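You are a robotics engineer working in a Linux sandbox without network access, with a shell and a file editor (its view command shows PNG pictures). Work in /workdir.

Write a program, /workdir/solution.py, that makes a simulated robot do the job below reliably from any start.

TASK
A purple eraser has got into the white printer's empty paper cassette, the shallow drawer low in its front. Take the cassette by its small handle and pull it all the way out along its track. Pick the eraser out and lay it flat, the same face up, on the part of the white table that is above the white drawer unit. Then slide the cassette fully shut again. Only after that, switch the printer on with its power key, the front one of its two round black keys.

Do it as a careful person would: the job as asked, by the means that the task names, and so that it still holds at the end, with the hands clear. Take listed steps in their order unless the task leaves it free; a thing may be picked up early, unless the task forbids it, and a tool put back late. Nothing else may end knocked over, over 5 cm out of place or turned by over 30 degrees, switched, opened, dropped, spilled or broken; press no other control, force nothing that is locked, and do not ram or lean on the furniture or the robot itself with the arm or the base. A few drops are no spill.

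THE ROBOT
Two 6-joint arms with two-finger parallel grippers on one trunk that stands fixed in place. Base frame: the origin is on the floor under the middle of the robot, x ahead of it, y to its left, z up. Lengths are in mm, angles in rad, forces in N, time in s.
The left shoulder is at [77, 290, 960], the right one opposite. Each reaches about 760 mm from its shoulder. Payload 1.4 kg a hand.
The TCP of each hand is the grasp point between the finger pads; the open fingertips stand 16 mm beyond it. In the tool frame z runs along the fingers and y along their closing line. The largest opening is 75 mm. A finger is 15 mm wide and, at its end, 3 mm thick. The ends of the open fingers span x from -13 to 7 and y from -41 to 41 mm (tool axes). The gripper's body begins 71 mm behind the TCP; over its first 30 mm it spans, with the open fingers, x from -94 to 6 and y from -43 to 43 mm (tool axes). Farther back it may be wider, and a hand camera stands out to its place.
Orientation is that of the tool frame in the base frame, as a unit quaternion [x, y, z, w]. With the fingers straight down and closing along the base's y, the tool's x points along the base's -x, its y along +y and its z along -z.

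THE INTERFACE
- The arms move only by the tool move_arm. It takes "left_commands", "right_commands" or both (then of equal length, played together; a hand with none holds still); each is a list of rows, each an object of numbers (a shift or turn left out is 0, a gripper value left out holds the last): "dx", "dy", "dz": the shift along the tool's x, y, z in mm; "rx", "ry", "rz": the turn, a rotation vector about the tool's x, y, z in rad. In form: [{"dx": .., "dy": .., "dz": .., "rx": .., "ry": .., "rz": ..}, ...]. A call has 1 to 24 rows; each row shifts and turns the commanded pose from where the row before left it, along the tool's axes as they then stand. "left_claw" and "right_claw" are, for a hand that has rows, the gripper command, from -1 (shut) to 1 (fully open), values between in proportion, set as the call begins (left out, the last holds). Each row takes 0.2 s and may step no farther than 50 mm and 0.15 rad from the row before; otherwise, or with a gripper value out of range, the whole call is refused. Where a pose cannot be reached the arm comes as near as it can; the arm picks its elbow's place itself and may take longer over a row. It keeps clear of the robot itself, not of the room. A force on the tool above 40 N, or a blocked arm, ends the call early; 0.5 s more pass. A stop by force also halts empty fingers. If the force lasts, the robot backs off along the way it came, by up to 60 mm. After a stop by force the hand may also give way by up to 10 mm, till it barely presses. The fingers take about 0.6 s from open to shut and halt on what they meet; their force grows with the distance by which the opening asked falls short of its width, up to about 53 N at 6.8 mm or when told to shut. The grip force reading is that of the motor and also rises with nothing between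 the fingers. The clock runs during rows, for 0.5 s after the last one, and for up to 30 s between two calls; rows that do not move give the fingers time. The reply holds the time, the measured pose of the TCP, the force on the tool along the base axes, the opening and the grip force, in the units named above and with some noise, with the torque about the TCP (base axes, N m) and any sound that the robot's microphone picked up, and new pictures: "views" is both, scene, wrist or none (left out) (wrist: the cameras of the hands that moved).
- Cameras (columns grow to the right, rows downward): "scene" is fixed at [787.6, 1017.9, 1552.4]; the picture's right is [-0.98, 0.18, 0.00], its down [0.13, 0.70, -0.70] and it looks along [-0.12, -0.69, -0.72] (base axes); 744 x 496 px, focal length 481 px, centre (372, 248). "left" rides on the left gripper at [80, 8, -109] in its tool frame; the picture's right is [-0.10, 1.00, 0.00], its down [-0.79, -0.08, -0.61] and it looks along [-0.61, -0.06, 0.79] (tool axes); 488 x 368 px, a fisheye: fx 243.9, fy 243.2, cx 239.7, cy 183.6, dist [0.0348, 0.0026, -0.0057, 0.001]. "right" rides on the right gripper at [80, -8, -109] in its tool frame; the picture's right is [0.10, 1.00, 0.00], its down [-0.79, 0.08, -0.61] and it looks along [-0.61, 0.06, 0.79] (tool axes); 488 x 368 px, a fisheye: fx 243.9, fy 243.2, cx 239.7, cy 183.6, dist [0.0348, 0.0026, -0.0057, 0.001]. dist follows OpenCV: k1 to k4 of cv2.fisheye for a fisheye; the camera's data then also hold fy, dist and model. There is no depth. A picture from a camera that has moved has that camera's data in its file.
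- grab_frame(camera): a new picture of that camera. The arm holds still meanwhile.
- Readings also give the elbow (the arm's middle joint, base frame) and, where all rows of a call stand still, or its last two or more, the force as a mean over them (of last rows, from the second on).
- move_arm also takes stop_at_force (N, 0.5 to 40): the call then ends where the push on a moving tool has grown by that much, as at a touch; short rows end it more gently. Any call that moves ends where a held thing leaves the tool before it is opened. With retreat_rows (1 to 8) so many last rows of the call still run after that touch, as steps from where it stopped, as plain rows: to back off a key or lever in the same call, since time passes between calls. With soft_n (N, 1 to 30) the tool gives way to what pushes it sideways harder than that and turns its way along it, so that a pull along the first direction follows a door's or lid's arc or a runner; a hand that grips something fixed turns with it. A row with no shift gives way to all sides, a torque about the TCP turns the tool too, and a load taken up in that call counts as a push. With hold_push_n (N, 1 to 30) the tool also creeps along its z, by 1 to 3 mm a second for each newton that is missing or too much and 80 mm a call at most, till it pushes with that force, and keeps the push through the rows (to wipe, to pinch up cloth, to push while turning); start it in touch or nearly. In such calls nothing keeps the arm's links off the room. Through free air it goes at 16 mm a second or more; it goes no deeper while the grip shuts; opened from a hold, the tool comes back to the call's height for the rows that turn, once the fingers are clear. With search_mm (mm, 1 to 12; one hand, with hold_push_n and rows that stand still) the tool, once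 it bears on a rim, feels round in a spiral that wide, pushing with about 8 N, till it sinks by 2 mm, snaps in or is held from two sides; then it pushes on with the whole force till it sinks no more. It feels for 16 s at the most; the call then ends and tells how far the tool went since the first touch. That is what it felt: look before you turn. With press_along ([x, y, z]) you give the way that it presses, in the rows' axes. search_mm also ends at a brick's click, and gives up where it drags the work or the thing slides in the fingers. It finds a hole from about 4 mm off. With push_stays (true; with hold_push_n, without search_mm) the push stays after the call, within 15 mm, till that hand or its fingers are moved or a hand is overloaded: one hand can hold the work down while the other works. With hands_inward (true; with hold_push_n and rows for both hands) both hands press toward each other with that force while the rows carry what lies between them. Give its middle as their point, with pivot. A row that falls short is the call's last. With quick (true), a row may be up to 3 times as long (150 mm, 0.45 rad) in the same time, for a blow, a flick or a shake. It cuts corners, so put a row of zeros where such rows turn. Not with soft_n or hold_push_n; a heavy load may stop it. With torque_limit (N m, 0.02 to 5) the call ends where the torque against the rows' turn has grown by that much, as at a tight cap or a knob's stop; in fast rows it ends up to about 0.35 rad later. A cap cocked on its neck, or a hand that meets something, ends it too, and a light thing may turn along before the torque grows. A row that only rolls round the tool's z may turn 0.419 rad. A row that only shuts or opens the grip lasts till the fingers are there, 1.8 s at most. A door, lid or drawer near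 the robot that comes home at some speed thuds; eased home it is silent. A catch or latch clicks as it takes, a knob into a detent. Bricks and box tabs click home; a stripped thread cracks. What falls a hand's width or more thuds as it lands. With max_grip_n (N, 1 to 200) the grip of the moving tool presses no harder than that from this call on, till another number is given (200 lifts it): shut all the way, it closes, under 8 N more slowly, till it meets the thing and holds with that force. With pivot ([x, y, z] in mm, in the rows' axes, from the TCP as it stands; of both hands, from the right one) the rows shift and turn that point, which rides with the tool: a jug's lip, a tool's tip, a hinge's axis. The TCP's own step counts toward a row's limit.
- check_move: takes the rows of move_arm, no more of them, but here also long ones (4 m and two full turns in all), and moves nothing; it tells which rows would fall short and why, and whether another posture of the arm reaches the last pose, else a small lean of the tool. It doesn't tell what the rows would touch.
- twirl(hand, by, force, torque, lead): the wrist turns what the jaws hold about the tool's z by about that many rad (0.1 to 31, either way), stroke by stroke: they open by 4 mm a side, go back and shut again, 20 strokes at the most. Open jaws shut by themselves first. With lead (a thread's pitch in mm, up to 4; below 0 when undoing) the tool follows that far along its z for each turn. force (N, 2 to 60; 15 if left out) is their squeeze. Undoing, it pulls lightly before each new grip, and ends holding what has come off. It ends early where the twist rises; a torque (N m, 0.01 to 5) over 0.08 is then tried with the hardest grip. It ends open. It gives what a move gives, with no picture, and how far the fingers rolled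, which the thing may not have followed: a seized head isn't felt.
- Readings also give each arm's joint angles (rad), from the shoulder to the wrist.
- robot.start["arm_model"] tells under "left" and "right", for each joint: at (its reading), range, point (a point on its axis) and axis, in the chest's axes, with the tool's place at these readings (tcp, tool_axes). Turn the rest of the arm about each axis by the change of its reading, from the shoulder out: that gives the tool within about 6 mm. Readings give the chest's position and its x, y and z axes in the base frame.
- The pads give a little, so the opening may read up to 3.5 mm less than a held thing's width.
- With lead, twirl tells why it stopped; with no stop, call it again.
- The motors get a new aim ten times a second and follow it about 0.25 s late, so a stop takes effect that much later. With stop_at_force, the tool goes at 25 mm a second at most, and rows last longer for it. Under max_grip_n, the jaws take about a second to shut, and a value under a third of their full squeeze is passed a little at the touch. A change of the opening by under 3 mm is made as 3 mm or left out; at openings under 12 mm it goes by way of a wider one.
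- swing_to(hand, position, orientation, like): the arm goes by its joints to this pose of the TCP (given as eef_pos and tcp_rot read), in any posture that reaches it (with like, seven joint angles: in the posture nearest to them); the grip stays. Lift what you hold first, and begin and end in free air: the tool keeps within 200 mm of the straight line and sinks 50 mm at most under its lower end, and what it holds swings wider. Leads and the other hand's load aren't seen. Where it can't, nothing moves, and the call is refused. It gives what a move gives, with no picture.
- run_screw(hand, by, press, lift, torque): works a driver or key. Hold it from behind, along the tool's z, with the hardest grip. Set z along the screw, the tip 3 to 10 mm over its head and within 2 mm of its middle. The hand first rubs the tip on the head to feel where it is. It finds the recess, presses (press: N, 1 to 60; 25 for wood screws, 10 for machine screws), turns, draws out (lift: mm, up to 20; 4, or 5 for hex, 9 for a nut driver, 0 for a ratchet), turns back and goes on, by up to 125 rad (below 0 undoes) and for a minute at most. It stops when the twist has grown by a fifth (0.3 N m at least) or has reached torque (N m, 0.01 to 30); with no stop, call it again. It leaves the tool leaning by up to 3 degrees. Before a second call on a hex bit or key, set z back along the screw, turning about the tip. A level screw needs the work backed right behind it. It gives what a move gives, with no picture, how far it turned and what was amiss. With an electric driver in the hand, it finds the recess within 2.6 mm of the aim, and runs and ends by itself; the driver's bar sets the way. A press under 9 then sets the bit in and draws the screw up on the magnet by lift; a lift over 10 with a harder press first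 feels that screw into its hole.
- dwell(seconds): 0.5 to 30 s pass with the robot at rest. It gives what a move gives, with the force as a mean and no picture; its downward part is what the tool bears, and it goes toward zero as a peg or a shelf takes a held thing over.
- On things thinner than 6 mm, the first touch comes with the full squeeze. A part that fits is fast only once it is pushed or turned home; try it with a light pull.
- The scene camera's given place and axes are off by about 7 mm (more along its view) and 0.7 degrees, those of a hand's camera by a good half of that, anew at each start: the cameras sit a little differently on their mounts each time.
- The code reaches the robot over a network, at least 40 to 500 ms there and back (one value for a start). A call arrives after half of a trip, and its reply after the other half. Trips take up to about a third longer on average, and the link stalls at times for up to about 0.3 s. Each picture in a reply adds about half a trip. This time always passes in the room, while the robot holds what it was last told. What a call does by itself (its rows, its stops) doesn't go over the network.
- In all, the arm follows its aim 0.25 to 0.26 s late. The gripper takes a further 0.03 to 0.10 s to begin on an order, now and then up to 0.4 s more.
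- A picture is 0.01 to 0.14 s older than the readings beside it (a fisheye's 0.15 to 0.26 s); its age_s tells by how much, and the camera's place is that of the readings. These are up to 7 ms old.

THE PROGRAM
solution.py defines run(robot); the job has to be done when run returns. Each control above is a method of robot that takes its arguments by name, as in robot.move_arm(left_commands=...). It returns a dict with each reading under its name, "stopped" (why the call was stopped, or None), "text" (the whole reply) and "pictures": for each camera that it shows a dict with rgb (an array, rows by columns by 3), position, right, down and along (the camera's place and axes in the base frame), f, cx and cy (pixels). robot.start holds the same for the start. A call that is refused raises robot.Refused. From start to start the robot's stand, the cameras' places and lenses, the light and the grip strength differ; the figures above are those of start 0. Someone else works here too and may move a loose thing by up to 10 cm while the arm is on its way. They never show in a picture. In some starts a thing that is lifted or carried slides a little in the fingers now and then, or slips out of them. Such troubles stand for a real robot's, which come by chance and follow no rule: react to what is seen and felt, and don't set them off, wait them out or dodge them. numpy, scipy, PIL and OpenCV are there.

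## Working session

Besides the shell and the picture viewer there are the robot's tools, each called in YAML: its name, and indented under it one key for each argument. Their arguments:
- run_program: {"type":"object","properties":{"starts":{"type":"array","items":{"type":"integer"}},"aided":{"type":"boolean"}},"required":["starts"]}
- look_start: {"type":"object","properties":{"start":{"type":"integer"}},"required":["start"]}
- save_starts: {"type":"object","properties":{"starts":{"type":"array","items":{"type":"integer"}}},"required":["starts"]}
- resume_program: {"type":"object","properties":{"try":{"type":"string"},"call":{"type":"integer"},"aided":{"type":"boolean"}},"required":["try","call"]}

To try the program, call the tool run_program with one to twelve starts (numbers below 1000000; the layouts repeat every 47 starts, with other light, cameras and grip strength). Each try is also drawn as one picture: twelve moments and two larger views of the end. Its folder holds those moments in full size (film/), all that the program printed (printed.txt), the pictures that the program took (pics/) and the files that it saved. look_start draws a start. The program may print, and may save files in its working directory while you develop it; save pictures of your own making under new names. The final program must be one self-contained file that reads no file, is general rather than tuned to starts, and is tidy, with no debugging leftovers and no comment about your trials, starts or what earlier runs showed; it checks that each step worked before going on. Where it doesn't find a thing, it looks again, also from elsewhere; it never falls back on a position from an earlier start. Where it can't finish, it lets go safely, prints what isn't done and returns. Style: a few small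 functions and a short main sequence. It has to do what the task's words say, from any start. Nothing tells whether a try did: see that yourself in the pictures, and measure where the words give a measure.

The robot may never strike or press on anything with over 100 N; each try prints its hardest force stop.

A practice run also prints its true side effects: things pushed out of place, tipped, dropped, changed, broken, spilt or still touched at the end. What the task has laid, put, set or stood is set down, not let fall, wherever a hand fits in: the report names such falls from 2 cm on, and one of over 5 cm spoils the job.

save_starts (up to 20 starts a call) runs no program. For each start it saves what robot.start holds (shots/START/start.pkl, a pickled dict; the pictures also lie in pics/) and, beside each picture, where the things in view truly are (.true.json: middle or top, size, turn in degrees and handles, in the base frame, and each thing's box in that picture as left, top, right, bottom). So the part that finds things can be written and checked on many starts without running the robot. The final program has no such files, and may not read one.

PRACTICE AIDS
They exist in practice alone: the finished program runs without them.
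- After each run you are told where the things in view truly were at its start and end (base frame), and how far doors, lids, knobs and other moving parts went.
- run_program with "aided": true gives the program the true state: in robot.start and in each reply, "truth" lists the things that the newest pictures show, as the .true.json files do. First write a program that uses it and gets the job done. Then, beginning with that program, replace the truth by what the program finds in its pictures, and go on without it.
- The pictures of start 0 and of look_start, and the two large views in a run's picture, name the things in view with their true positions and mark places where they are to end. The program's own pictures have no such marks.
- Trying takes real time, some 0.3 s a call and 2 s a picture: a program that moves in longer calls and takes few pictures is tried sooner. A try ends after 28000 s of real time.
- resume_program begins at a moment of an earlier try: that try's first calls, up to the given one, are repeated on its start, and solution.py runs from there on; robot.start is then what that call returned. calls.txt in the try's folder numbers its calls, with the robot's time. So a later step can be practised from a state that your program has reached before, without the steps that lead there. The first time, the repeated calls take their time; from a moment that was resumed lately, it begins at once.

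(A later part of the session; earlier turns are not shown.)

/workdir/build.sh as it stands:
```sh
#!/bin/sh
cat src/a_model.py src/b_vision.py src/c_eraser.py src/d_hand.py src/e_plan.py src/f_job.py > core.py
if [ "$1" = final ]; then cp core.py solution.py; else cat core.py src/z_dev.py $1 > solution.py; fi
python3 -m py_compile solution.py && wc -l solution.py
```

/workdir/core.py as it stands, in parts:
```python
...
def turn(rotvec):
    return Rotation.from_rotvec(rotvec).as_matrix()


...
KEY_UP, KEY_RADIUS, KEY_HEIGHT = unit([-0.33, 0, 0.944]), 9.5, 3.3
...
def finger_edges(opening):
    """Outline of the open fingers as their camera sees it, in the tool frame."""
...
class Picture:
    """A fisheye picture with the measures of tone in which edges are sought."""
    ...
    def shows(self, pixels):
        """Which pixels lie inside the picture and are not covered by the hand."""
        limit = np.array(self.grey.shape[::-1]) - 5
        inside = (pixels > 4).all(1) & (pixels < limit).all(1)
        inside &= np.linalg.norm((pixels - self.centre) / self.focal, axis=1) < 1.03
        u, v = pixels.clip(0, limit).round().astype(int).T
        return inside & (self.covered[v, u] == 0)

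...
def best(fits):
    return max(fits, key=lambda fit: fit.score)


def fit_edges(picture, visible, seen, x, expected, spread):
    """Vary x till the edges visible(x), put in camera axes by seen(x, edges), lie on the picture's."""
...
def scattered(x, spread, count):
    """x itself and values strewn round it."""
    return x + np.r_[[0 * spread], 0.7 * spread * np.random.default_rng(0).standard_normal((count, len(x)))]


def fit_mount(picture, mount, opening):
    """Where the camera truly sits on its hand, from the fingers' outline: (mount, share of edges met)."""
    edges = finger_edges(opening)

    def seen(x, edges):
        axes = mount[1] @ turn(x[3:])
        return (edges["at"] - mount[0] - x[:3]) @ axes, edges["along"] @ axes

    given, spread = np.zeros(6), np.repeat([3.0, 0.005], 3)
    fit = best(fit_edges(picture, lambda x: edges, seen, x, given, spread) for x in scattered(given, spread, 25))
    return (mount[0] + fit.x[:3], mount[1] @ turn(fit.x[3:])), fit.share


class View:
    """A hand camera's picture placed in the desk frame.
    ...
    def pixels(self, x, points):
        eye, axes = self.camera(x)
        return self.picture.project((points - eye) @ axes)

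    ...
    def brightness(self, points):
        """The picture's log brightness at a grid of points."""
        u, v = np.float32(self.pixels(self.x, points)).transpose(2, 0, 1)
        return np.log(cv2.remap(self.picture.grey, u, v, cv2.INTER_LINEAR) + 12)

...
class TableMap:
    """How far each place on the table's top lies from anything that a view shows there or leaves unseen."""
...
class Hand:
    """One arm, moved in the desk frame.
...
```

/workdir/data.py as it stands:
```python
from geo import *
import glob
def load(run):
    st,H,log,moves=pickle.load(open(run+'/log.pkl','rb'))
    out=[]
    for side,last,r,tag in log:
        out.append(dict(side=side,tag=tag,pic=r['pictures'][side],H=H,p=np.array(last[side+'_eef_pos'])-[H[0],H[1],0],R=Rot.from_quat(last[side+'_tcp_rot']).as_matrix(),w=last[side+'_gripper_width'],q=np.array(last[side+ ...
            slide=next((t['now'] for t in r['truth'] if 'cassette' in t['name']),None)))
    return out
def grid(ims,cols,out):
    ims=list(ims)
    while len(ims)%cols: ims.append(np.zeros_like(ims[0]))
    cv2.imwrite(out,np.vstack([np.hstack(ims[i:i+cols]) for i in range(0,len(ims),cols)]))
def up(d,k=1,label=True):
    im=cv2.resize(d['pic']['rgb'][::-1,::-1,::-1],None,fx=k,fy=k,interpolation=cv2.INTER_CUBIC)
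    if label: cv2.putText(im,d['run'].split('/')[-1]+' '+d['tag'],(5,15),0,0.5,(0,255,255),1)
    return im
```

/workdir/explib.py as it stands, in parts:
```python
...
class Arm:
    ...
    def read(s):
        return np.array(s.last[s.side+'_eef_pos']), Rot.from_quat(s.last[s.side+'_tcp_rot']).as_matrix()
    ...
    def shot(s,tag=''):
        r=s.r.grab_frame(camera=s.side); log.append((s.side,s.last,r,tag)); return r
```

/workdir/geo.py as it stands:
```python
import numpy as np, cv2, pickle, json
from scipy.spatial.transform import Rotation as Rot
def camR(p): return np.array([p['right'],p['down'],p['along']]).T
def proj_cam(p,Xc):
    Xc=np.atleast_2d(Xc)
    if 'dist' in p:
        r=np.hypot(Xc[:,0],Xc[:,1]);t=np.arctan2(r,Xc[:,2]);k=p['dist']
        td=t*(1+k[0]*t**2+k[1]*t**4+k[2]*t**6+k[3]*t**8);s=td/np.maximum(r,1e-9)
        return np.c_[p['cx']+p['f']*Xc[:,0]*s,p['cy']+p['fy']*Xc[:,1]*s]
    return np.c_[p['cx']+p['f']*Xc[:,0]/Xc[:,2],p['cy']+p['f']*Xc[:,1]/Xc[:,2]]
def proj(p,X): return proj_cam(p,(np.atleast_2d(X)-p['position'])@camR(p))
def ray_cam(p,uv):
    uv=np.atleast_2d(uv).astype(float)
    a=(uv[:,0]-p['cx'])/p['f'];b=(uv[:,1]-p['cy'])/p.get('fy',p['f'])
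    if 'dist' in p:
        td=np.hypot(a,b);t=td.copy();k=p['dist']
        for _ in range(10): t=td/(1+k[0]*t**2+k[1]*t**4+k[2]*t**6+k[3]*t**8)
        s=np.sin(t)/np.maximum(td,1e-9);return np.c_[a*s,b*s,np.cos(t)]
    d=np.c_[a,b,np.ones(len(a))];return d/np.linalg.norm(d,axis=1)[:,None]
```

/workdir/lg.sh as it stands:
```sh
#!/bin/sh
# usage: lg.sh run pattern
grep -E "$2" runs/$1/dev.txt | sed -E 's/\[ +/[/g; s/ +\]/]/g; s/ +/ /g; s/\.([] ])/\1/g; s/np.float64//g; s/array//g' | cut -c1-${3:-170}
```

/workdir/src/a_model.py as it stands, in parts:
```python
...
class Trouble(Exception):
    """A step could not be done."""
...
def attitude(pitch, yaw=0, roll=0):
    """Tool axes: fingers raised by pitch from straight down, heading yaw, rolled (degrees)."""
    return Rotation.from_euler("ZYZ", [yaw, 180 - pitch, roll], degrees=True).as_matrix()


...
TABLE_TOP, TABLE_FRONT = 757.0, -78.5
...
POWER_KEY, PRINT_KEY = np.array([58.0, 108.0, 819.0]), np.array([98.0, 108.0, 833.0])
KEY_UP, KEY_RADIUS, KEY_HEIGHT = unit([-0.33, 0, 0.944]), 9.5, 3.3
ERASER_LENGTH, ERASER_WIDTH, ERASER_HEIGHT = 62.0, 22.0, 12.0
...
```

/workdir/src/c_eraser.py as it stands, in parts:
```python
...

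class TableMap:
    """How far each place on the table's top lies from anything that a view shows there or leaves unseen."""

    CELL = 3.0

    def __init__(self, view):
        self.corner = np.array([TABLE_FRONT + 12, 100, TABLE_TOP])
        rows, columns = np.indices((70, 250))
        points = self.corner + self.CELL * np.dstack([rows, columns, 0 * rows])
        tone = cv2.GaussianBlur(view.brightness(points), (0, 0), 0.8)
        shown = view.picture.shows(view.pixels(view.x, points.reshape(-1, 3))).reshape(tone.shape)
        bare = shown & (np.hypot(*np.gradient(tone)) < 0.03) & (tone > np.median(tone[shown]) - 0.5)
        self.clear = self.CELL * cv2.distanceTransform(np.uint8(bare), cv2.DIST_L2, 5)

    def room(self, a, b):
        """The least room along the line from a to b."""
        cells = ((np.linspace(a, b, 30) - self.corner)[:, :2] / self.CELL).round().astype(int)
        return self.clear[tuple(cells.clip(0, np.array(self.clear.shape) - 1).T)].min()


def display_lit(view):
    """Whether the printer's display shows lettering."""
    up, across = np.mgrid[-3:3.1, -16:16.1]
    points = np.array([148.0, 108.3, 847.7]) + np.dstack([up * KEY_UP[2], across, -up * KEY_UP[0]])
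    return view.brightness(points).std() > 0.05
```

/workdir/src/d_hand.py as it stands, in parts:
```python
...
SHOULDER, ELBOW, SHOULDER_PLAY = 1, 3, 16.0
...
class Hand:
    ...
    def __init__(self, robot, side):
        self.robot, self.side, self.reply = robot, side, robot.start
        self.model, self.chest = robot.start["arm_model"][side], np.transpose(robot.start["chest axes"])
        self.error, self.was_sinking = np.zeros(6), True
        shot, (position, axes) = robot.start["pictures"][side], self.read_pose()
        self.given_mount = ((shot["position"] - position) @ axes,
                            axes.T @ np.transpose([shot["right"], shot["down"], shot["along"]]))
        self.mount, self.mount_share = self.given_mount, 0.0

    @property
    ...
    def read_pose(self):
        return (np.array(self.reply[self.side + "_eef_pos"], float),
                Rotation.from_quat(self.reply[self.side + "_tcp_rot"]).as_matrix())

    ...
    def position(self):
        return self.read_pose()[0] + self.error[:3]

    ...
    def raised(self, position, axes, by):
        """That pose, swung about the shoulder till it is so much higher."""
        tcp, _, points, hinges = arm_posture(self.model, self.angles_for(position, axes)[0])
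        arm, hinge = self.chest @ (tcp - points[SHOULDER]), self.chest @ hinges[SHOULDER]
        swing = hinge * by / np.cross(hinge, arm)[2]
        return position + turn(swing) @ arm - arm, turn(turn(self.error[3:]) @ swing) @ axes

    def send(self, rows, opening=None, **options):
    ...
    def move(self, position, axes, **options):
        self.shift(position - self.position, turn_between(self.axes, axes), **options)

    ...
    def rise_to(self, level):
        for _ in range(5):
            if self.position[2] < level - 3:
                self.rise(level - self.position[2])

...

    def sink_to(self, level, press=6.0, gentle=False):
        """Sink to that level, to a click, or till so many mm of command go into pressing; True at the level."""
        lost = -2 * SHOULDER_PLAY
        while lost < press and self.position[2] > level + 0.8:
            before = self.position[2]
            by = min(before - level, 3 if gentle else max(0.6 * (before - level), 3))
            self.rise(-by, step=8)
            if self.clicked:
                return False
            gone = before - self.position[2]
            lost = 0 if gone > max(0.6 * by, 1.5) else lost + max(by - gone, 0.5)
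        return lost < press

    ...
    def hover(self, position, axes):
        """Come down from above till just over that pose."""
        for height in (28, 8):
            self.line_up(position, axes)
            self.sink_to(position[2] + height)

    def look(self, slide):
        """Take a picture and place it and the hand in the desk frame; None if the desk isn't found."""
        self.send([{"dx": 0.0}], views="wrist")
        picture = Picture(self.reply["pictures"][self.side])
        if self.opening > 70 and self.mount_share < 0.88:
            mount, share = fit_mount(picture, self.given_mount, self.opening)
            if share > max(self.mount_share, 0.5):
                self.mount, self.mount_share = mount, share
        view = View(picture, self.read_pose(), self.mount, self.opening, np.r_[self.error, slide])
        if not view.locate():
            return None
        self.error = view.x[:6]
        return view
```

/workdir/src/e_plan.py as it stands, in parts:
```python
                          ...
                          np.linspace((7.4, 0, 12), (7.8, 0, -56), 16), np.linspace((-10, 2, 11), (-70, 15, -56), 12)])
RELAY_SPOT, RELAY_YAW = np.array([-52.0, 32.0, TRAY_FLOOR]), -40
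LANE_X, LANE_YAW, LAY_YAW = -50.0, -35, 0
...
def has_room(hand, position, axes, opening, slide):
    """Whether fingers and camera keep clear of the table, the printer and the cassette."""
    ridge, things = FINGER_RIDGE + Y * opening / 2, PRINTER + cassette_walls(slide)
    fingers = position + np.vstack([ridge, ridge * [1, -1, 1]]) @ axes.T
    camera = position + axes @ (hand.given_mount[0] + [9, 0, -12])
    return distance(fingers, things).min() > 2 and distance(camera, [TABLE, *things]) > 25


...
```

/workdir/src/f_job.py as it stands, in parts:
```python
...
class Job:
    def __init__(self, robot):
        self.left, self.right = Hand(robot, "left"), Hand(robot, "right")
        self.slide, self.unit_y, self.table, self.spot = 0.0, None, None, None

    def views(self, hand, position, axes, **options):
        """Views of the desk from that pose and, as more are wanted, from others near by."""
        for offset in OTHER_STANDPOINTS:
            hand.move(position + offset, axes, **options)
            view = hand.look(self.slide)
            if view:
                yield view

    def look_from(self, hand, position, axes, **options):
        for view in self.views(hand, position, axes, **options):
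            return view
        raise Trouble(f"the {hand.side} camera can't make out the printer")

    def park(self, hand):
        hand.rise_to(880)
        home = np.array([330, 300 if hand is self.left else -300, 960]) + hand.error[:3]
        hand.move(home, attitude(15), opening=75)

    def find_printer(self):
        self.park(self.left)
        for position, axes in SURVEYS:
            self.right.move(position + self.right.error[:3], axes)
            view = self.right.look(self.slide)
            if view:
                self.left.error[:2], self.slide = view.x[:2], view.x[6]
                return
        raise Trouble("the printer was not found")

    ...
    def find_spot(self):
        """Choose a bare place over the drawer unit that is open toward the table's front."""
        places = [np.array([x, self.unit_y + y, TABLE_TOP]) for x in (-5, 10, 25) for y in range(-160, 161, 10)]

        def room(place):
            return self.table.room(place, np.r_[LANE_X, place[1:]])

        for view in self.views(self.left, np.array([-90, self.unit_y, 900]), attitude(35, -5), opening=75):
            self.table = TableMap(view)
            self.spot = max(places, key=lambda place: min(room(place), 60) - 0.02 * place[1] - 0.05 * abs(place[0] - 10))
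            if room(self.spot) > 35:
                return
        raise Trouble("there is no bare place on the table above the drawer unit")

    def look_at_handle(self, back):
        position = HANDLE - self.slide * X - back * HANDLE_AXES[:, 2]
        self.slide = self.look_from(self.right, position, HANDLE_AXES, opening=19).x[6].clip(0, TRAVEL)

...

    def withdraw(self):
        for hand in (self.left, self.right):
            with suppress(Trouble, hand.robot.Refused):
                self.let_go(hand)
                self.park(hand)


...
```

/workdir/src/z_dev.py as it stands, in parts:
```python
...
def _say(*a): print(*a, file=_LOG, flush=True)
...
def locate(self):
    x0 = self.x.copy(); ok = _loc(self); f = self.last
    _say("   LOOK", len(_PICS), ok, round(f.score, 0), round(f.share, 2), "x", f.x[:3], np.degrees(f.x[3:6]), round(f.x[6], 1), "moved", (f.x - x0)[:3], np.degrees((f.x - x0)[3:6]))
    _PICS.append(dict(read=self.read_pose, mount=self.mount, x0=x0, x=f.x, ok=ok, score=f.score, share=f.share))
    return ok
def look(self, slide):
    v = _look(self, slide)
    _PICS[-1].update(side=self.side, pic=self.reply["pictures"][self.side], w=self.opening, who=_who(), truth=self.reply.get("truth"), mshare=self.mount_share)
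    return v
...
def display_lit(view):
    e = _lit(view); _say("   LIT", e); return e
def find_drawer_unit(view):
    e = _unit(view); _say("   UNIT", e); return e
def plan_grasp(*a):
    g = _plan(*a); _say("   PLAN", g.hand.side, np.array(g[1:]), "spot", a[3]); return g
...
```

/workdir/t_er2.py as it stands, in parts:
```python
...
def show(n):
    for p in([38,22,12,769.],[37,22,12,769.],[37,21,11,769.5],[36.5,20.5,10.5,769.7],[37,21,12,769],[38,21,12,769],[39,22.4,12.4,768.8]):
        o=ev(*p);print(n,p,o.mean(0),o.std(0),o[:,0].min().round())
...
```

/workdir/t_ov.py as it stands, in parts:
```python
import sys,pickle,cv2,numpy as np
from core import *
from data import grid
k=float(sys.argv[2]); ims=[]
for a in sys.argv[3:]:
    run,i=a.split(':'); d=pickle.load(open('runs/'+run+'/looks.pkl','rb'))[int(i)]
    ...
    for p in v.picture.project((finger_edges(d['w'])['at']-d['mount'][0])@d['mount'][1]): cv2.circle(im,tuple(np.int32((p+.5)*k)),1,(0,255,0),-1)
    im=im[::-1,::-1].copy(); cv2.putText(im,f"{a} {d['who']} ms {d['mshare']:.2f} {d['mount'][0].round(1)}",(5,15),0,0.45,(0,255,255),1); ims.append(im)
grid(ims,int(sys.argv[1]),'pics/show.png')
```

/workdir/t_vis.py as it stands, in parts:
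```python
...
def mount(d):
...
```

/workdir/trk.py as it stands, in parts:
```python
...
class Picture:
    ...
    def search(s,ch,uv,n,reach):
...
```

View /workdir/pics/show.png

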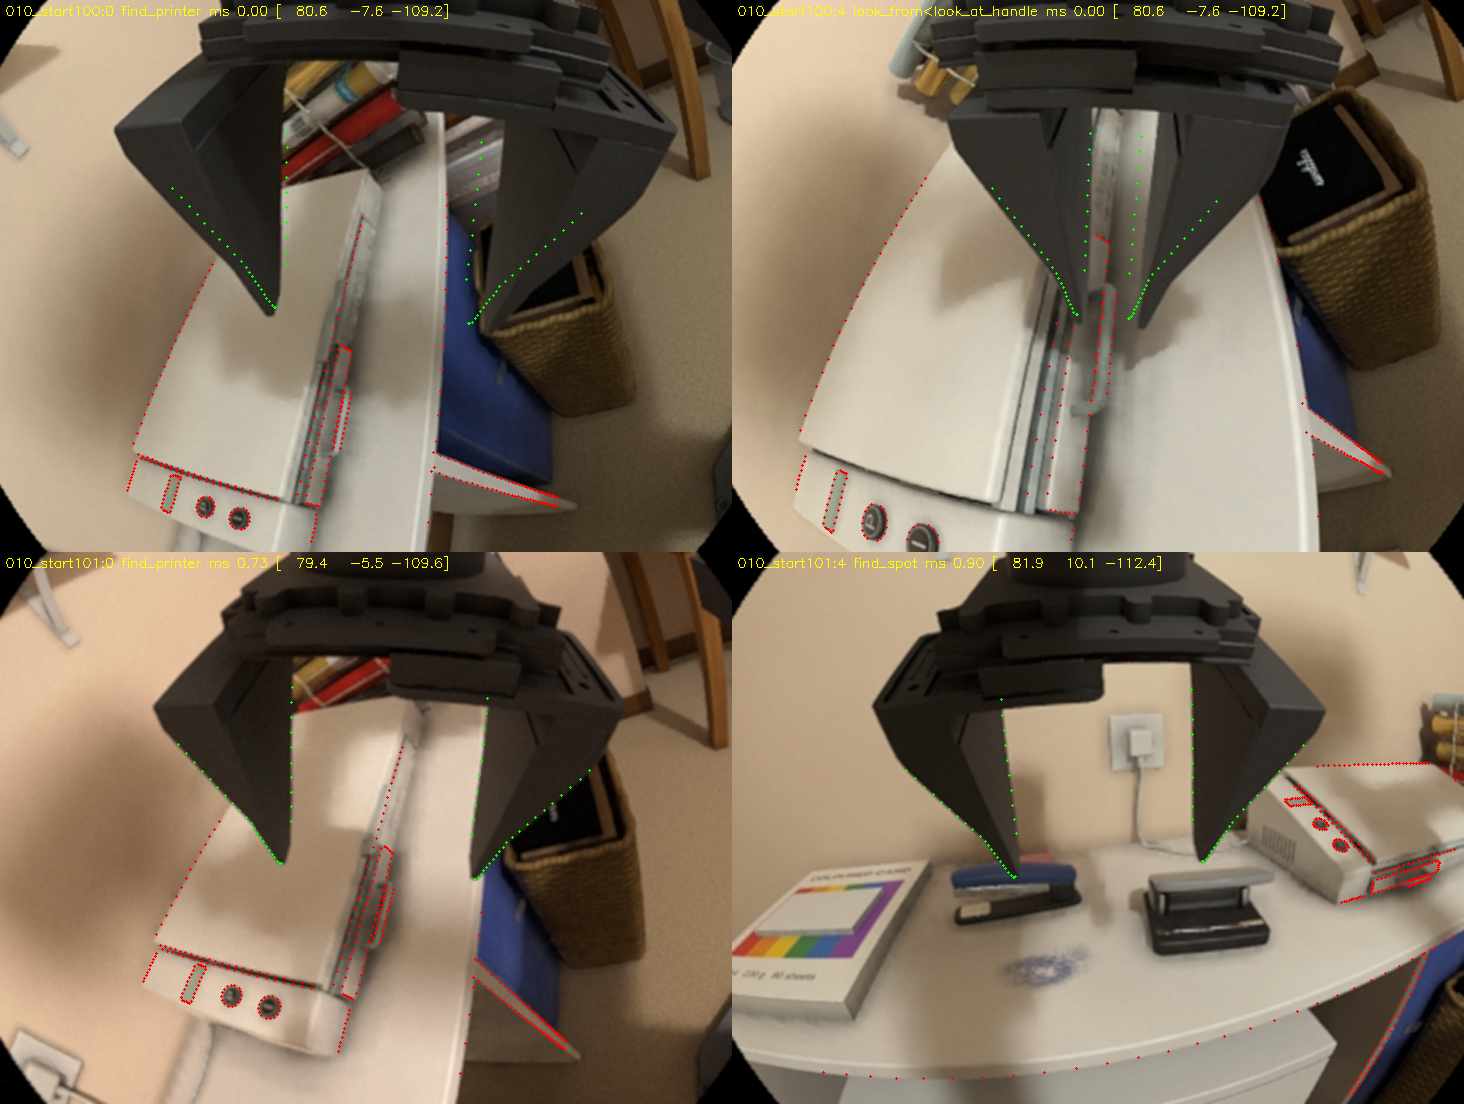

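```bash
cd /workdir && ./lg.sh 010_start102 "." 200 | sed -n '/PLAN right/,/set_cassette/p' | sed -E 's/cmd \[[^]]*\] got \[[^]]*\] //; s/F \[[^]]*\] //; s/^[0-9.]+ //; s/x \[.*moved/moved/' | cut -c1-100 | head -96
```

```text
 PLAN right [39 0.3 75 62 50] spot [-5 534.6 757]
l park<move_eraser at [-331.7 431.9 958.6] w 75.0 0.1 el 1.951 
r pick<move_eraser at [-38.4 5.5 917.8] w 74.8 0.1 el 1.297 
r look_from<pick at [-39.7 5.6 847.4] w 74.8 0.1 el 1.267 
 LOOK 7 True 59.0 0.86 moved [-0.5 -0.8 -2.4] [0.1 0 0.1]
 ERASER Eraser(foot=([-58.3, 0.4, 769]), yaw=(269.77092699953687))
r line_up<pick at [-41.2 7 845.3] w 74.8 0.0 el 1.267 
r line_up<pick at [-45.6 5.1 840.3] w 74.8 0.1 el 1.281 
r sink_to<pick at [-49.4 3.8 833.1] w 74.8 0.1 el 1.279 
r sink_to<pick at [-52.2 3 820.9] w 74.8 0.0 el 1.279 
r sink_to<pick at [-52.2 3.1 818.3] w 74.8 0.0 el 1.279 
r sink_to<pick at [-54.2 2.3 812] w 74.8 0.0 el 1.279 
r line_up<pick at [-52.9 3.2 812.1] w 74.8 0.1 el 1.279 
r sink_to<pick at [-54.4 1.5 802.3] w 74.8 0.1 el 1.276 
r sink_to<pick at [-56.6 1.7 796.1] w 74.8 0.1 el 1.278 
r sink_to<pick at [-56.9 1.4 794.5] w 74.8 0.0 el 1.278 
r sink_to<pick at [-57.1 1.2 793.4] w 74.8 0.2 el 1.278 
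r sink_to<pick at [-58.5 0.8 791.9] w 74.8 0.1 el 1.283 
r sink_to<pick at [-60.8 0.8 786] w 74.8 0.3 el 1.283 
r sink_to<pick at [-60.8 0.6 786] w 74.8 0.1 el 1.283 
r sink_to<pick at [-60.6 0.9 786.2] w 74.8 0.1 el 1.283 
r sink_to<pick at [-60.5 0.5 785.9] w 74.8 0.1 el 1.283 
r sink_to<pick at [-60.5 0.8 785.8] w 74.8 0.0 el 1.283 
r sink_to<pick at [-60.5 0.9 785.9] w 74.8 0.1 el 1.283 
r grip<pick at [-59.7 1.1 785.9] w 60.9 30.9 el 1.281 
r rise_to<carry at [-60.1 1.2 787] w 60.9 30.3 el 1.281 
r rise_to<carry at [-53.5 3.3 813.2] w 60.9 30.7 el 1.283 
r glide<carry at [-51 33.7 825.6] w 60.9 30.2 el 1.002 
r line_up<carry at [-41.1 35.2 829.9] w 60.9 31.0 el 1.002 
r sink_to<carry at [-44.6 33.7 816.9] w 60.9 30.9 el 1.023 
r sink_to<carry at [-45.1 33.3 815.4] w 60.9 30.2 el 1.025 
r sink_to<carry at [-45.6 33.4 812.2] w 60.9 30.4 el 1.021 
r sink_to<carry at [-48.6 32.2 798.4] w 60.9 30.8 el 1.021 
r sink_to<carry at [-48.5 32.3 797.1] w 60.9 30.5 el 1.021 
r sink_to<carry at [-49.4 32.4 794.3] w 60.9 30.3 el 1.025 
r sink_to<carry at [-49.8 31.8 792.9] w 60.9 30.5 el 1.023 
r sink_to<let_go at [-51.3 31.4 788.9] w 60.9 30.6 el 1.021 
r sink_to<let_go at [-51.7 31.1 786.4] w 60.9 30.1 el 1.019 
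r sink_to<let_go at [-51.7 31.5 786.4] w 60.9 30.3 el 1.019 
r sink_to<let_go at [-50.7 31.2 786.5] w 60.9 30.4 el 1.012 
r grip<let_go at [-50.3 32 787.2] w 75.0 0.1 el 1.014 
r rise_to<let_go at [-34.9 35.9 855.3] w 75.0 0.1 el 1.012 
r rise_to<let_go at [-30.5 36.8 883.8] w 75.0 0.0 el 1.014 
r park<move_eraser at [-335.6 -165.3 966] w 75.0 0.0 el 1.946 
l look_from<seek_eraser at [-125.1 96.8 909.4] w 75.0 0.0 el 0.948 
 LOOK 8 True 129.0 0.66 moved [-0 0.2 -0] [-0.1 -0 -0]
 ERASER Eraser(foot=([-49.3, 32.8, 769]), yaw=(320.4856309985191))
 PLAN left [57 -39.5 38 22 0] spot [-5 534.6 757]
l pick<move_eraser at [-39.7 22.9 899.3] w 38.1 0.2 el 0.93 
l look_from<pick at [-39.8 25.5 852.4] w 38.1 0.1 el 0.932 
 LOOK 9 True 130.0 0.71 moved [-0.1 -0.7 -2] [-0.4 0.4 -0.8]
 ERASER Eraser(foot=([-48.9, 33.3, 769]), yaw=(320.3922576511169))
l line_up<pick at [-42.9 29.1 840.5] w 38.1 0.1 el 0.96 
l sink_to<pick at [-43.8 30.1 836.1] w 38.1 0.0 el 0.965 
l sink_to<pick at [-46.4 32.8 818.7] w 38.1 0.1 el 0.963 
l sink_to<pick at [-47.1 32.2 818] w 38.1 0.0 el 0.965 
l sink_to<pick at [-48.1 32.7 814.1] w 38.1 0.1 el 0.967 
l sink_to<pick at [-47.8 32.6 813] w 38.1 0.0 el 0.967 
l sink_to<pick at [-50.4 33.4 807.2] w 38.1 0.1 el 0.97 
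l line_up<pick at [-48.8 34.2 805.6] w 38.1 0.1 el 0.962 
l sink_to<pick at [-49.7 34.2 800.1] w 38.1 0.1 el 0.962 
l sink_to<pick at [-50.8 35.6 793.7] w 38.1 0.1 el 0.962 
l sink_to<pick at [-51.8 35.9 789.8] w 38.1 0.1 el 0.956 
l sink_to<pick at [-51.6 36.7 788] w 38.1 0.1 el 0.958 
l sink_to<pick at [-52.4 35.9 786.5] w 38.1 0.0 el 0.96 
l sink_to<pick at [-53.3 36.2 783.8] w 38.1 0.0 el 0.96 
l grip<pick at [-53.2 36.3 783.5] w 20.9 30.4 el 0.96 
l rise_to<carry at [-52.1 37.3 785.1] w 20.9 30.0 el 0.955 
l rise_to<carry at [-47.4 34.1 810.2] w 20.9 30.1 el 0.951 
l glide<carry at [-56.5 136 809.2] w 20.9 30.3 el 1.421 
l glide<carry at [-52.4 205 877.1] w 20.9 29.7 el 1.543 
l glide<carry at [-52.7 270.3 800.3] w 20.9 29.9 el 1.682 
l glide<carry at [-53.4 339.1 788.4] w 20.9 30.3 el 1.728 
l glide<carry at [-53.3 339.8 789.8] w 20.9 30.2 el 1.73 
l glide<carry at [-55 401.1 872.3] w 20.9 30.3 el 1.766 
l glide<carry at [-57.1 468.8 871.6] w 20.9 30.5 el 1.794 
l glide<carry at [-59.4 533.6 875] w 20.9 30.4 el 1.787 
l glide<carry at [-10.4 539 794.7] w 20.9 30.8 el 1.555 
l line_up<carry at [-1.8 536.5 797.9] w 20.9 30.3 el 1.555 
l line_up<carry at [-1.1 536.8 798.8] w 20.9 30.3 el 1.555 
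l line_up<carry at [-3.6 536.1 796.2] w 20.9 29.9 el 1.562 
l sink_to<carry at [-4.9 535.9 791.1] w 20.9 29.8 el 1.564 
l sink_to<carry at [-7.6 535.5 782.3] w 20.9 29.9 el 1.564 
l sink_to<carry at [-7.4 535.2 781.7] w 20.9 30.8 el 1.564 
l sink_to<carry at [-8.4 535.3 779.5] w 20.9 30.3 el 1.564 
l sink_to<let_go at [-10.2 534.8 774.7] w 20.9 30.6 el 1.564 
l sink_to<let_go at [-10.4 534.5 773] w 20.9 30.1 el 1.564 
l sink_to<let_go at [-12 534.8 768.3] w 20.9 30.8 el 1.564 
l sink_to<let_go at [-11.4 535.1 768.6] w 20.9 30.4 el 1.564 
l sink_to<let_go at [-10.6 534.3 768.7] w 20.9 30.2 el 1.564 
l grip<let_go at [-10.8 532.9 768.4] w 40.9 0.1 el 1.562 
l rise_to<let_go at [9 537.7 859.7] w 40.9 0.1 el 1.569 
l rise_to<let_go at [13.2 539 880.9] w 40.9 0.1 el 1.566 
l look_from<seek_eraser at [-89.4 495 900.6] w 75.0 0.0 el 1.499 
 LOOK 10 True 78.0 0.69 moved [0.6 1.5 4] [-0.6 -0.2 0.6]
 ERASER Eraser(foot=([-5.4, 534.7, 757]), yaw=(-0.27234656004045116))
```

```bash
cd /workdir && python3 - <<'E'
def sub(path, old, new):
    s=open(path).read(); assert s.count(old)==1,(path,old,s.count(old)); open(path,'w').write(s.replace(old,new))
sub('src/b_vision.py','''    """Where the camera truly sits on its hand, from the fingers' outline: (mount, share of edges met)."""
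    edges = finger_edges(opening)

    def seen(x, edges):
        axes = mount[1] @ turn(x[3:])
        return (edges["at"] - mount[0] - x[:3]) @ axes, edges["along"] @ axes

    given, spread = np.zeros(6), np.repeat([3.0, 0.005], 3)
    fit = best(fit_edges(picture, lambda x: edges, seen, x, given, spread) for x in scattered(given, spread, 25))
    return (mount[0] + fit.x[:3], mount[1] @ turn(fit.x[3:])), fit.share
''','''    """Where the camera truly sits on its hand, from the fingers' outline; x is its place and axes."""
    edges = finger_edges(opening)

    def moved(x):
        return mount[0] + mount[1] @ x[:3], mount[1] @ turn(x[3:])

    def seen(x, edges):
        eye, axes = moved(x)
        return (edges["at"] - eye) @ axes, edges["along"] @ axes

    given, spread = np.zeros(6), np.array([4, 4, 8, 0.005, 0.005, 0.005])
    fit = best(fit_edges(picture, lambda x: edges, seen, x, given, spread) for x in scattered(given, 1.5 * spread, 60))
    return fit._replace(x=moved(fit.x))
''')
E
./build.sh; cat > t_mount.py <<'E'
import pickle,glob,numpy as np
from multiprocessing import Pool
from core import *
np.set_printoptions(precision=1,suppress=True)
def one(s):
    st=pickle.load(open(f'shots/{s}/start.pkl','rb'))
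    class R: start=st
    o=[]
    for side in('left','right'):
        h=Hand(R,side); f=fit_mount(Picture(st['pictures'][side]),h.given_mount,h.opening)
        o.append(np.r_[f.share,(f.x[0]-h.given_mount[0])@h.given_mount[1]])
    return o
A=np.vstack(Pool(8).map(one,range(40))); g=A[A[:,0]>.7]; print(len(g),'std',g[:,1:].std(0),'max',abs(g[:,1:]).max(0),np.percentile(A[:,0],[5,25,50,75]).tolist())
for s in (100,101,102,103,104):
    L=pickle.load(open(f'runs/010_start{s}/looks.pkl','rb'))
    for d in L[:5]:
        shot,(p,a)=d['pic'],d['read']; gm=((shot["position"]-p)@a,a.T@np.transpose([shot["right"],shot["down"],shot["along"]]))
        f=fit_mount(Picture(shot),gm,d['w']); print(s,d['side'][0],d['who'][:12],round(d['w']),round(f.share,2),f.x[0],end=' | ')
    print()
E
time python3 t_mount.py
```

```text
961 solution.py
24 std [2.1 2.7 3.3] max [4.8 4.9 7.7] [0.5454768417549234, 0.6019506730042845, 0.6435718971746115, 0.7107768772184894]
100 r find_printer 75 0.62 [ 68.5  -3.9 -95.7] | 100 l find_unit 75 0.9 [  87.7    6.9 -113.6] | 100 l find_spot 75 0.94 [  87.6    6.8 -113.4] | 100 r look_from<lo 18 0.7 [ 65.7  -3.7 -92. ] | 100 r look_from<lo 18 0.68 [ 65.9  -3.7 -92.2] | 
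101 r find_printer 75 0.73 [  79.4   -5.7 -109.7] | 101 l find_unit 75 0.9 [  81.9   10.  -112.6] | 101 l find_spot 75 0.9 [  82.    10.1 -112.7] | 101 l find_spot 75 0.9 [  82.1   10.1 -112.6] | 101 l find_spot 75 0.9 [  82.     9.9 -112.6] | 
102 r find_printer 75 0.67 [  77.1   -4.7 -110. ] | 102 l find_unit 75 0.93 [  76.6    4.8 -110.5] | 102 l find_spot 75 0.89 [  76.5    4.9 -110.6] | 102 r look_from<lo 18 0.75 [  72.8   -4.6 -104.2] | 102 r look_from<lo 18 0.64 [  73.4   -4.6 -104.9] | 
103 r find_printer 75 0.63 [  83.5  -11.5 -116.8] | 103 l find_unit 75 0.92 [  75.8    9.1 -105. ] | 103 l find_spot 75 0.83 [  75.9    9.2 -105. ] | 103 l find_spot 75 0.93 [  75.9    8.9 -105. ] | 103 l find_spot 75 0.88 [  75.9    8.8 -105.1] | 
104 r find_printer 75 0.58 [  81.4   -7.1 -105.6] | 104 l find_unit 75 0.91 [  82.7    9.  -111.8] | 104 l find_spot 75 0.85 [  82.9    9.5 -112. ] | 104 l find_spot 75 0.91 [  82.6    9.6 -111.8] | 104 l find_spot 75 0.91 [  82.7    9.2 -111.7] | 
real	0m13.352s
user	0m20.719s
sys	0m0.545s
```

```bash
cd /workdir && cat > t_map.py <<'E'
import pickle,sys,cv2,numpy as np
from core import *
from data import grid
def view(d): return View(Picture(d['pic']),d['read'],d['mount'],d['w'],d['x'])
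ims=[]
for run in sys.argv[1:]:
  L=pickle.load(open(run+'/looks.pkl','rb'))
  d=[d for d in L if 'find_spot' in d['who']][0]; v=view(d); m=TableMap(v)
  r,c=np.indices(m.clear.shape); px=np.float32(v.pixels(v.x,m.corner+m.CELL*np.dstack([r,c,0*r])))
  im=cv2.remap(d['pic']['rgb'][:,:,::-1].copy(),px[...,0],px[...,1],cv2.INTER_LINEAR)
  b=np.uint8(np.where(m.clear>0,60+2*m.clear,0).clip(0,255))
  for a in (im,np.dstack([b]*3)): ims.append(cv2.resize(a[::-1,::-1],None,fx=2.4,fy=2.4))
  cv2.putText(ims[-2],run[-3:],(3,14),0,.5,(0,255,255))
grid(ims,2,'pics/show.png')
E
python3 t_map.py runs/010_start10[0-4]
```

```text
(no output)
```

View /workdir/pics/show.png

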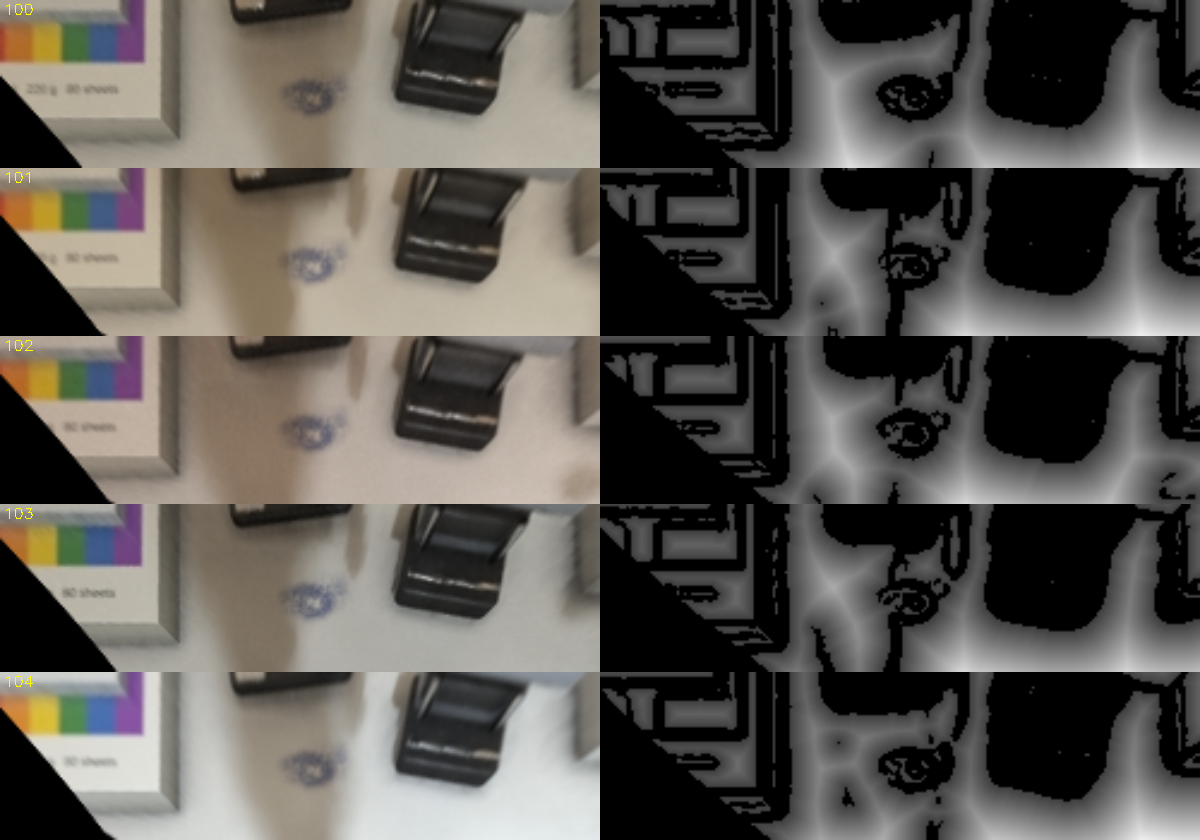

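```bash
cd /workdir && cat > t_disp.py <<'E'
import pickle,sys,cv2,glob,numpy as np
from core import *
from data import grid
np.set_printoptions(precision=2,suppress=True,linewidth=200)
def view(d): return View(Picture(d['pic']),d['read'],d['mount'],d['w'],d['x'])
for run in sys.argv[1:]:
  for i,d in enumerate(pickle.load(open(run+'/looks.pkl','rb'))):
    if 'switch_on' not in d['who'] and 'press_key' not in d['who'] and 'display' not in d['who']: continue
    v=view(d)
    up,across=np.mgrid[-14:14.1:2,-15:15.1]
    pts=np.array([148.0,108.3,847.7])+np.dstack([up*KEY_UP[2],across,-up*KEY_UP[0]])
    b=v.brightness(pts); b=b-(b[:2].mean(0)+b[-2:].mean(0))/2
    print(run[-3:],i,np.median(b,1), 'depth %.3f'%np.median(b[6:9].mean(0)))
E
python3 t_disp.py runs/008_start1 runs/010_start10[1-4]
```

```text
rt1 14 [-0.01 -0.02 -0.06 -0.13 -0.2  -0.23 -0.24 -0.23 -0.22 -0.21 -0.18 -0.12 -0.05  0.    0.02] depth -0.229
rt1 15 [-0.01 -0.02 -0.06 -0.13 -0.2  -0.24 -0.24 -0.22 -0.21 -0.2  -0.19 -0.15 -0.07  0.    0.03] depth -0.224
rt1 16 [-0.01 -0.02 -0.05 -0.12 -0.2  -0.24 -0.24 -0.23 -0.21 -0.21 -0.19 -0.15 -0.07 -0.    0.03] depth -0.229
rt1 17 [-0.   -0.01 -0.05 -0.12 -0.19 -0.23 -0.23 -0.23 -0.22 -0.21 -0.18 -0.13 -0.06 -0.    0.02] depth -0.228
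101 14 [ 0.02  0.01 -0.03 -0.1  -0.18 -0.22 -0.22 -0.22 -0.21 -0.2  -0.19 -0.15 -0.08 -0.03  0.  ] depth -0.215
101 15 [ 0.   -0.01 -0.03 -0.12 -0.22 -0.24 -0.22 -0.2  -0.19 -0.19 -0.19 -0.16 -0.08 -0.01  0.01] depth -0.202
101 16 [-0.01 -0.02 -0.05 -0.13 -0.22 -0.24 -0.23 -0.21 -0.2  -0.2  -0.19 -0.15 -0.07  0.    0.03] depth -0.212
101 17 [ 0.01  0.   -0.03 -0.11 -0.21 -0.23 -0.23 -0.22 -0.21 -0.21 -0.21 -0.17 -0.08 -0.02  0.  ] depth -0.221
102 14 [ 0.03  0.02 -0.02 -0.07 -0.15 -0.21 -0.23 -0.25 -0.25 -0.25 -0.24 -0.19 -0.12 -0.05 -0.  ] depth -0.242
102 15 [-0.04 -0.04 -0.07 -0.13 -0.19 -0.22 -0.23 -0.22 -0.2  -0.19 -0.16 -0.11 -0.05  0.03  0.06] depth -0.217
103 14 [ 0.04  0.03 -0.   -0.06 -0.14 -0.2  -0.22 -0.23 -0.23 -0.22 -0.2  -0.17 -0.11 -0.05 -0.02] depth -0.227
103 15 [-0.02 -0.03 -0.06 -0.13 -0.21 -0.26 -0.27 -0.25 -0.23 -0.21 -0.19 -0.14 -0.07  0.    0.04] depth -0.246
103 16 [-0.01 -0.02 -0.05 -0.11 -0.18 -0.23 -0.25 -0.25 -0.23 -0.21 -0.18 -0.13 -0.07 -0.01  0.03] depth -0.242
103 17 [ 0.01  0.   -0.02 -0.09 -0.18 -0.23 -0.23 -0.22 -0.21 -0.21 -0.2  -0.17 -0.1  -0.02  0.01] depth -0.221
104 16 [-0.02 -0.04 -0.07 -0.13 -0.18 -0.22 -0.23 -0.23 -0.22 -0.19 -0.16 -0.1  -0.04  0.01  0.04] depth -0.224
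104 17 [-0.04 -0.05 -0.08 -0.13 -0.17 -0.21 -0.23 -0.22 -0.21 -0.18 -0.14 -0.08 -0.03  0.02  0.06] depth -0.220
104 18 [-0.03 -0.04 -0.07 -0.12 -0.19 -0.25 -0.3  -0.32 -0.31 -0.27 -0.19 -0.11 -0.04  0.01  0.05] depth -0.315
104 19 [-0.03 -0.04 -0.08 -0.12 -0.18 -0.24 -0.3  -0.32 -0.31 -0.26 -0.19 -0.11 -0.04  0.02  0.05] depth -0.303
104 20 [-0.03 -0.05 -0.08 -0.13 -0.19 -0.26 -0.31 -0.34 -0.31 -0.27 -0.19 -0.11 -0.03  0.02  0.06] depth -0.323
104 21 [-0.04 -0.05 -0.08 -0.13 -0.19 -0.25 -0.3  -0.33 -0.32 -0.26 -0.18 -0.1  -0.03  0.02  0.06] depth -0.317
```

```bash
cd /workdir && cat > ed.py <<'E'
def sub(path, old, new):
    path='src/'+path; s=open(path).read(); assert s.count(old)==1,(path,old,s.count(old)); open(path,'w').write(s.replace(old,new))
def between(path, start, end, new):
    path='src/'+path; s=open(path).read(); assert s.count(start)==1,(path,start,s.count(start)); i=s.index(start); j=s.index(end,i+1) if end else len(s); open(path,'w').write(s[:i]+new+s[j:])
E
python3 - <<'E'
from ed import *
between('c_eraser.py','class TableMap:',None,'''class TableMap:
    """How much bare table there is round each place. Shadows shift between views, so the best view counts."""

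    CELL, CORNER = 3.0, np.array([TABLE_FRONT + 12, 100, TABLE_TOP])

    def __init__(self):
        self.clear = np.zeros((70, 250))

    def add(self, view):
        rows, columns = np.indices(self.clear.shape)
        points = self.CORNER + self.CELL * np.dstack([rows, columns, 0 * rows])
        tone = cv2.GaussianBlur(view.brightness(points), (0, 0), 0.8)
        shown = view.picture.shows(view.pixels(view.x, points.reshape(-1, 3))).reshape(tone.shape)
        bare = shown & (np.hypot(*np.gradient(tone)) < 0.03) & (tone > np.median(tone[shown]) - 0.6)
        self.clear = np.maximum(self.clear, self.CELL * cv2.distanceTransform(np.uint8(bare), cv2.DIST_L2, 5))

    def room(self, a, b):
        """The least room along the line from a to b."""
        cells = ((np.linspace(a, b, 30) - self.CORNER)[:, :2] / self.CELL).round().astype(int)
        return self.clear[tuple(cells.clip(0, np.array(self.clear.shape) - 1).T)].min()


def display_tone(view):
    """The brightness of the display's line of lettering against the panel on both sides of it."""
    up, across = np.meshgrid([-14, -12, -2, 0, 2, 12, 14], np.arange(-15, 16))
    tone = view.brightness(DISPLAY + np.dstack([up * KEY_UP[2], across, -up * KEY_UP[0]]))
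    return np.median(tone[:, 2:5].mean(1) - tone[:, [0, 1, 5, 6]].mean(1))
''')
sub('a_model.py','KEY_UP, KEY_RADIUS','DISPLAY = np.array([148.0, 108.3, 847.7])\nKEY_UP, KEY_RADIUS')
sub('d_hand.py','''        self.given_mount = ((shot["position"] - position) @ axes,
                            axes.T @ np.transpose([shot["right"], shot["down"], shot["along"]]))
        self.mount, self.mount_share = self.given_mount, 0.0
''','''        self.mount = ((shot["position"] - position) @ axes,
                      axes.T @ np.transpose([shot["right"], shot["down"], shot["along"]]))
''')
sub('d_hand.py','''        self.robot, self.side, self.reply = robot, side, robot.start
''','''        self.robot, self.side, self.reply = robot, side, robot.start
        self.outward = 1 if side == "left" else -1
''')
between('d_hand.py','    def look(self, slide):',None,'''    def picture(self):
        self.send([{"dx": 0.0}], views="wrist")
        return Picture(self.reply["pictures"][self.side])

    def calibrate(self):
        """Find how the camera sits on the hand, holding the open fingers against various backgrounds."""
        fits = []
        for pitch, yaw in ((50, 0), (55, 15), (40, -10), (62, -10), (20, 0)):
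            self.move(np.array([430, 200 * self.outward, 970]), attitude(pitch, yaw), opening=75)
            fits.append(fit_mount(self.picture(), self.mount, self.opening))
            if fits[-1].share > 0.85:
                break
        if best(fits).share < 0.6:
            raise Trouble(f"the {self.side} camera can't make out its fingers")
        self.mount = best(fits).x

    def look(self, slide):
        """Take a picture and place it and the hand in the desk frame; None if the desk isn't found."""
        view = View(self.picture(), self.read_pose(), self.mount, self.opening, np.r_[self.error, slide])
        if not view.locate():
            return None
        self.error = view.x[:6]
        return view
''')
sub('d_hand.py','lost = -2 * SHOULDER_PLAY','lost = -3 * SHOULDER_PLAY')
sub('d_hand.py','press=6.0','press=8.0')
sub('e_plan.py','hand.given_mount[0] + [9, 0, -12]','CAMERA_BODY')
sub('e_plan.py','RELAY_SPOT, RELAY_YAW =','CAMERA_BODY = np.array([89.0, 0, -121])\nRELAY_SPOT, RELAY_YAW =')
sub('f_job.py','np.array([330, 300 if hand is self.left else -300, 960])','np.array([330, 300 * hand.outward, 960])')
sub('f_job.py','''    def find_printer(self):
        self.park(self.left)
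''','''    def find_printer(self):
        self.left.calibrate()
        self.park(self.left)
        self.right.calibrate()
''')
sub('f_job.py','self.slide, self.unit_y, self.table, self.spot = 0.0, None, None, None','self.slide, self.table, self.unit_y, self.spot = 0.0, TableMap(), None, None')
between('f_job.py','        for view in self.views(self.left, np.array([-90, self.unit_y','    def look_at_handle','''        for count, y in enumerate((60, -20, -100, 20, -60, 100), 1):
            self.table.add(self.look_from(self.left, np.array([-95, self.unit_y + y, 905]), attitude(35, -5)))
            self.spot = max(places, key=lambda place: min(room(place), 55) - 0.02 * place[1] - 0.2 * abs(place[0] - 10))
            if count >= 3 and room(self.spot) > 40:
                return
        raise Trouble("there is no bare place on the table above the drawer unit")

''')
between('f_job.py','        for _ in range(5):\n            if display_lit','    def withdraw','''        above = hand.raised(position, axes, 55)
        blank = display_tone(self.look_from(hand, *above, step=20))
        for _ in range(5):
            with suppress(Trouble):
                hand.hover(position, axes)
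                hand.sink_to(position[2] - 10, press=90, gentle=True)
            hand.rise_to(position[2] + 40)
            if abs(display_tone(self.look_from(hand, *above, step=20)) - blank) > 0.045:
                return self.park(hand)
        raise Trouble("the display stays blank")

''')
s=open('src/z_dev.py').read().replace('display_lit','display_tone').replace(', mshare=self.mount_share','')
s=s.replace('def plan_grasp(*a):','''_fm = fit_mount
def fit_mount(*a):
    f = _fm(*a); _say("   MOUNT", round(f.share, 2), f.x[0]); return f
def plan_grasp(*a):''').replace('_say("   LIT", e)','_say("   LIT", round(float(e), 3))')
open('src/z_dev.py','w').write(s)
E
sed -i "s/ ms {d\['mshare'\]:.2f}//" t_ov.py; ./build.sh
cat > sm.py <<'E'
import sys,re,glob,pickle,numpy as np
for run in sys.argv[1:]:
    T=open(run+'/dev.txt').read().split('\n'); o=[]
    L=pickle.load(open(run+'/looks.pkl','rb'))
    o.append('M'+'/'.join(l.split()[1] for l in T if 'MOUNT' in l))
    o.append('looks %d fail %d minsc %.0f'%(len(L),sum(not d['ok'] for d in L),min([d['score'] for d in L if d['ok']] or [0])))
    for l in T:
        if 'PLAN' in l or 'PRESS' in l: o.append(re.sub(r'\s+',' ',l.replace('PLAN','').replace('PRESS','K')).replace('. ',' ').strip())
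        if 'LIT' in l: o.append(l.split()[1])
        if 'TROUBLE' in l or 'Error' in l: o.append(l.strip()[:90])
        if 'ERASER None' in l: o.append('noER')
        if l.endswith('click') or l.endswith('thud'): o.append(l.split()[-1]+':'+l.split()[2][:7])
    z=[float(re.search(r'at \[\s*(\S+)\s+(\S+)\s+([\d.]+)',l).group(3)) for l in T if ' l glide' in l]
    if z: o.append('carry z '+' '.join('%.0f'%v for v in z))
    print(run[5:],' | '.join(o))
E
```

```text
982 solution.py
```

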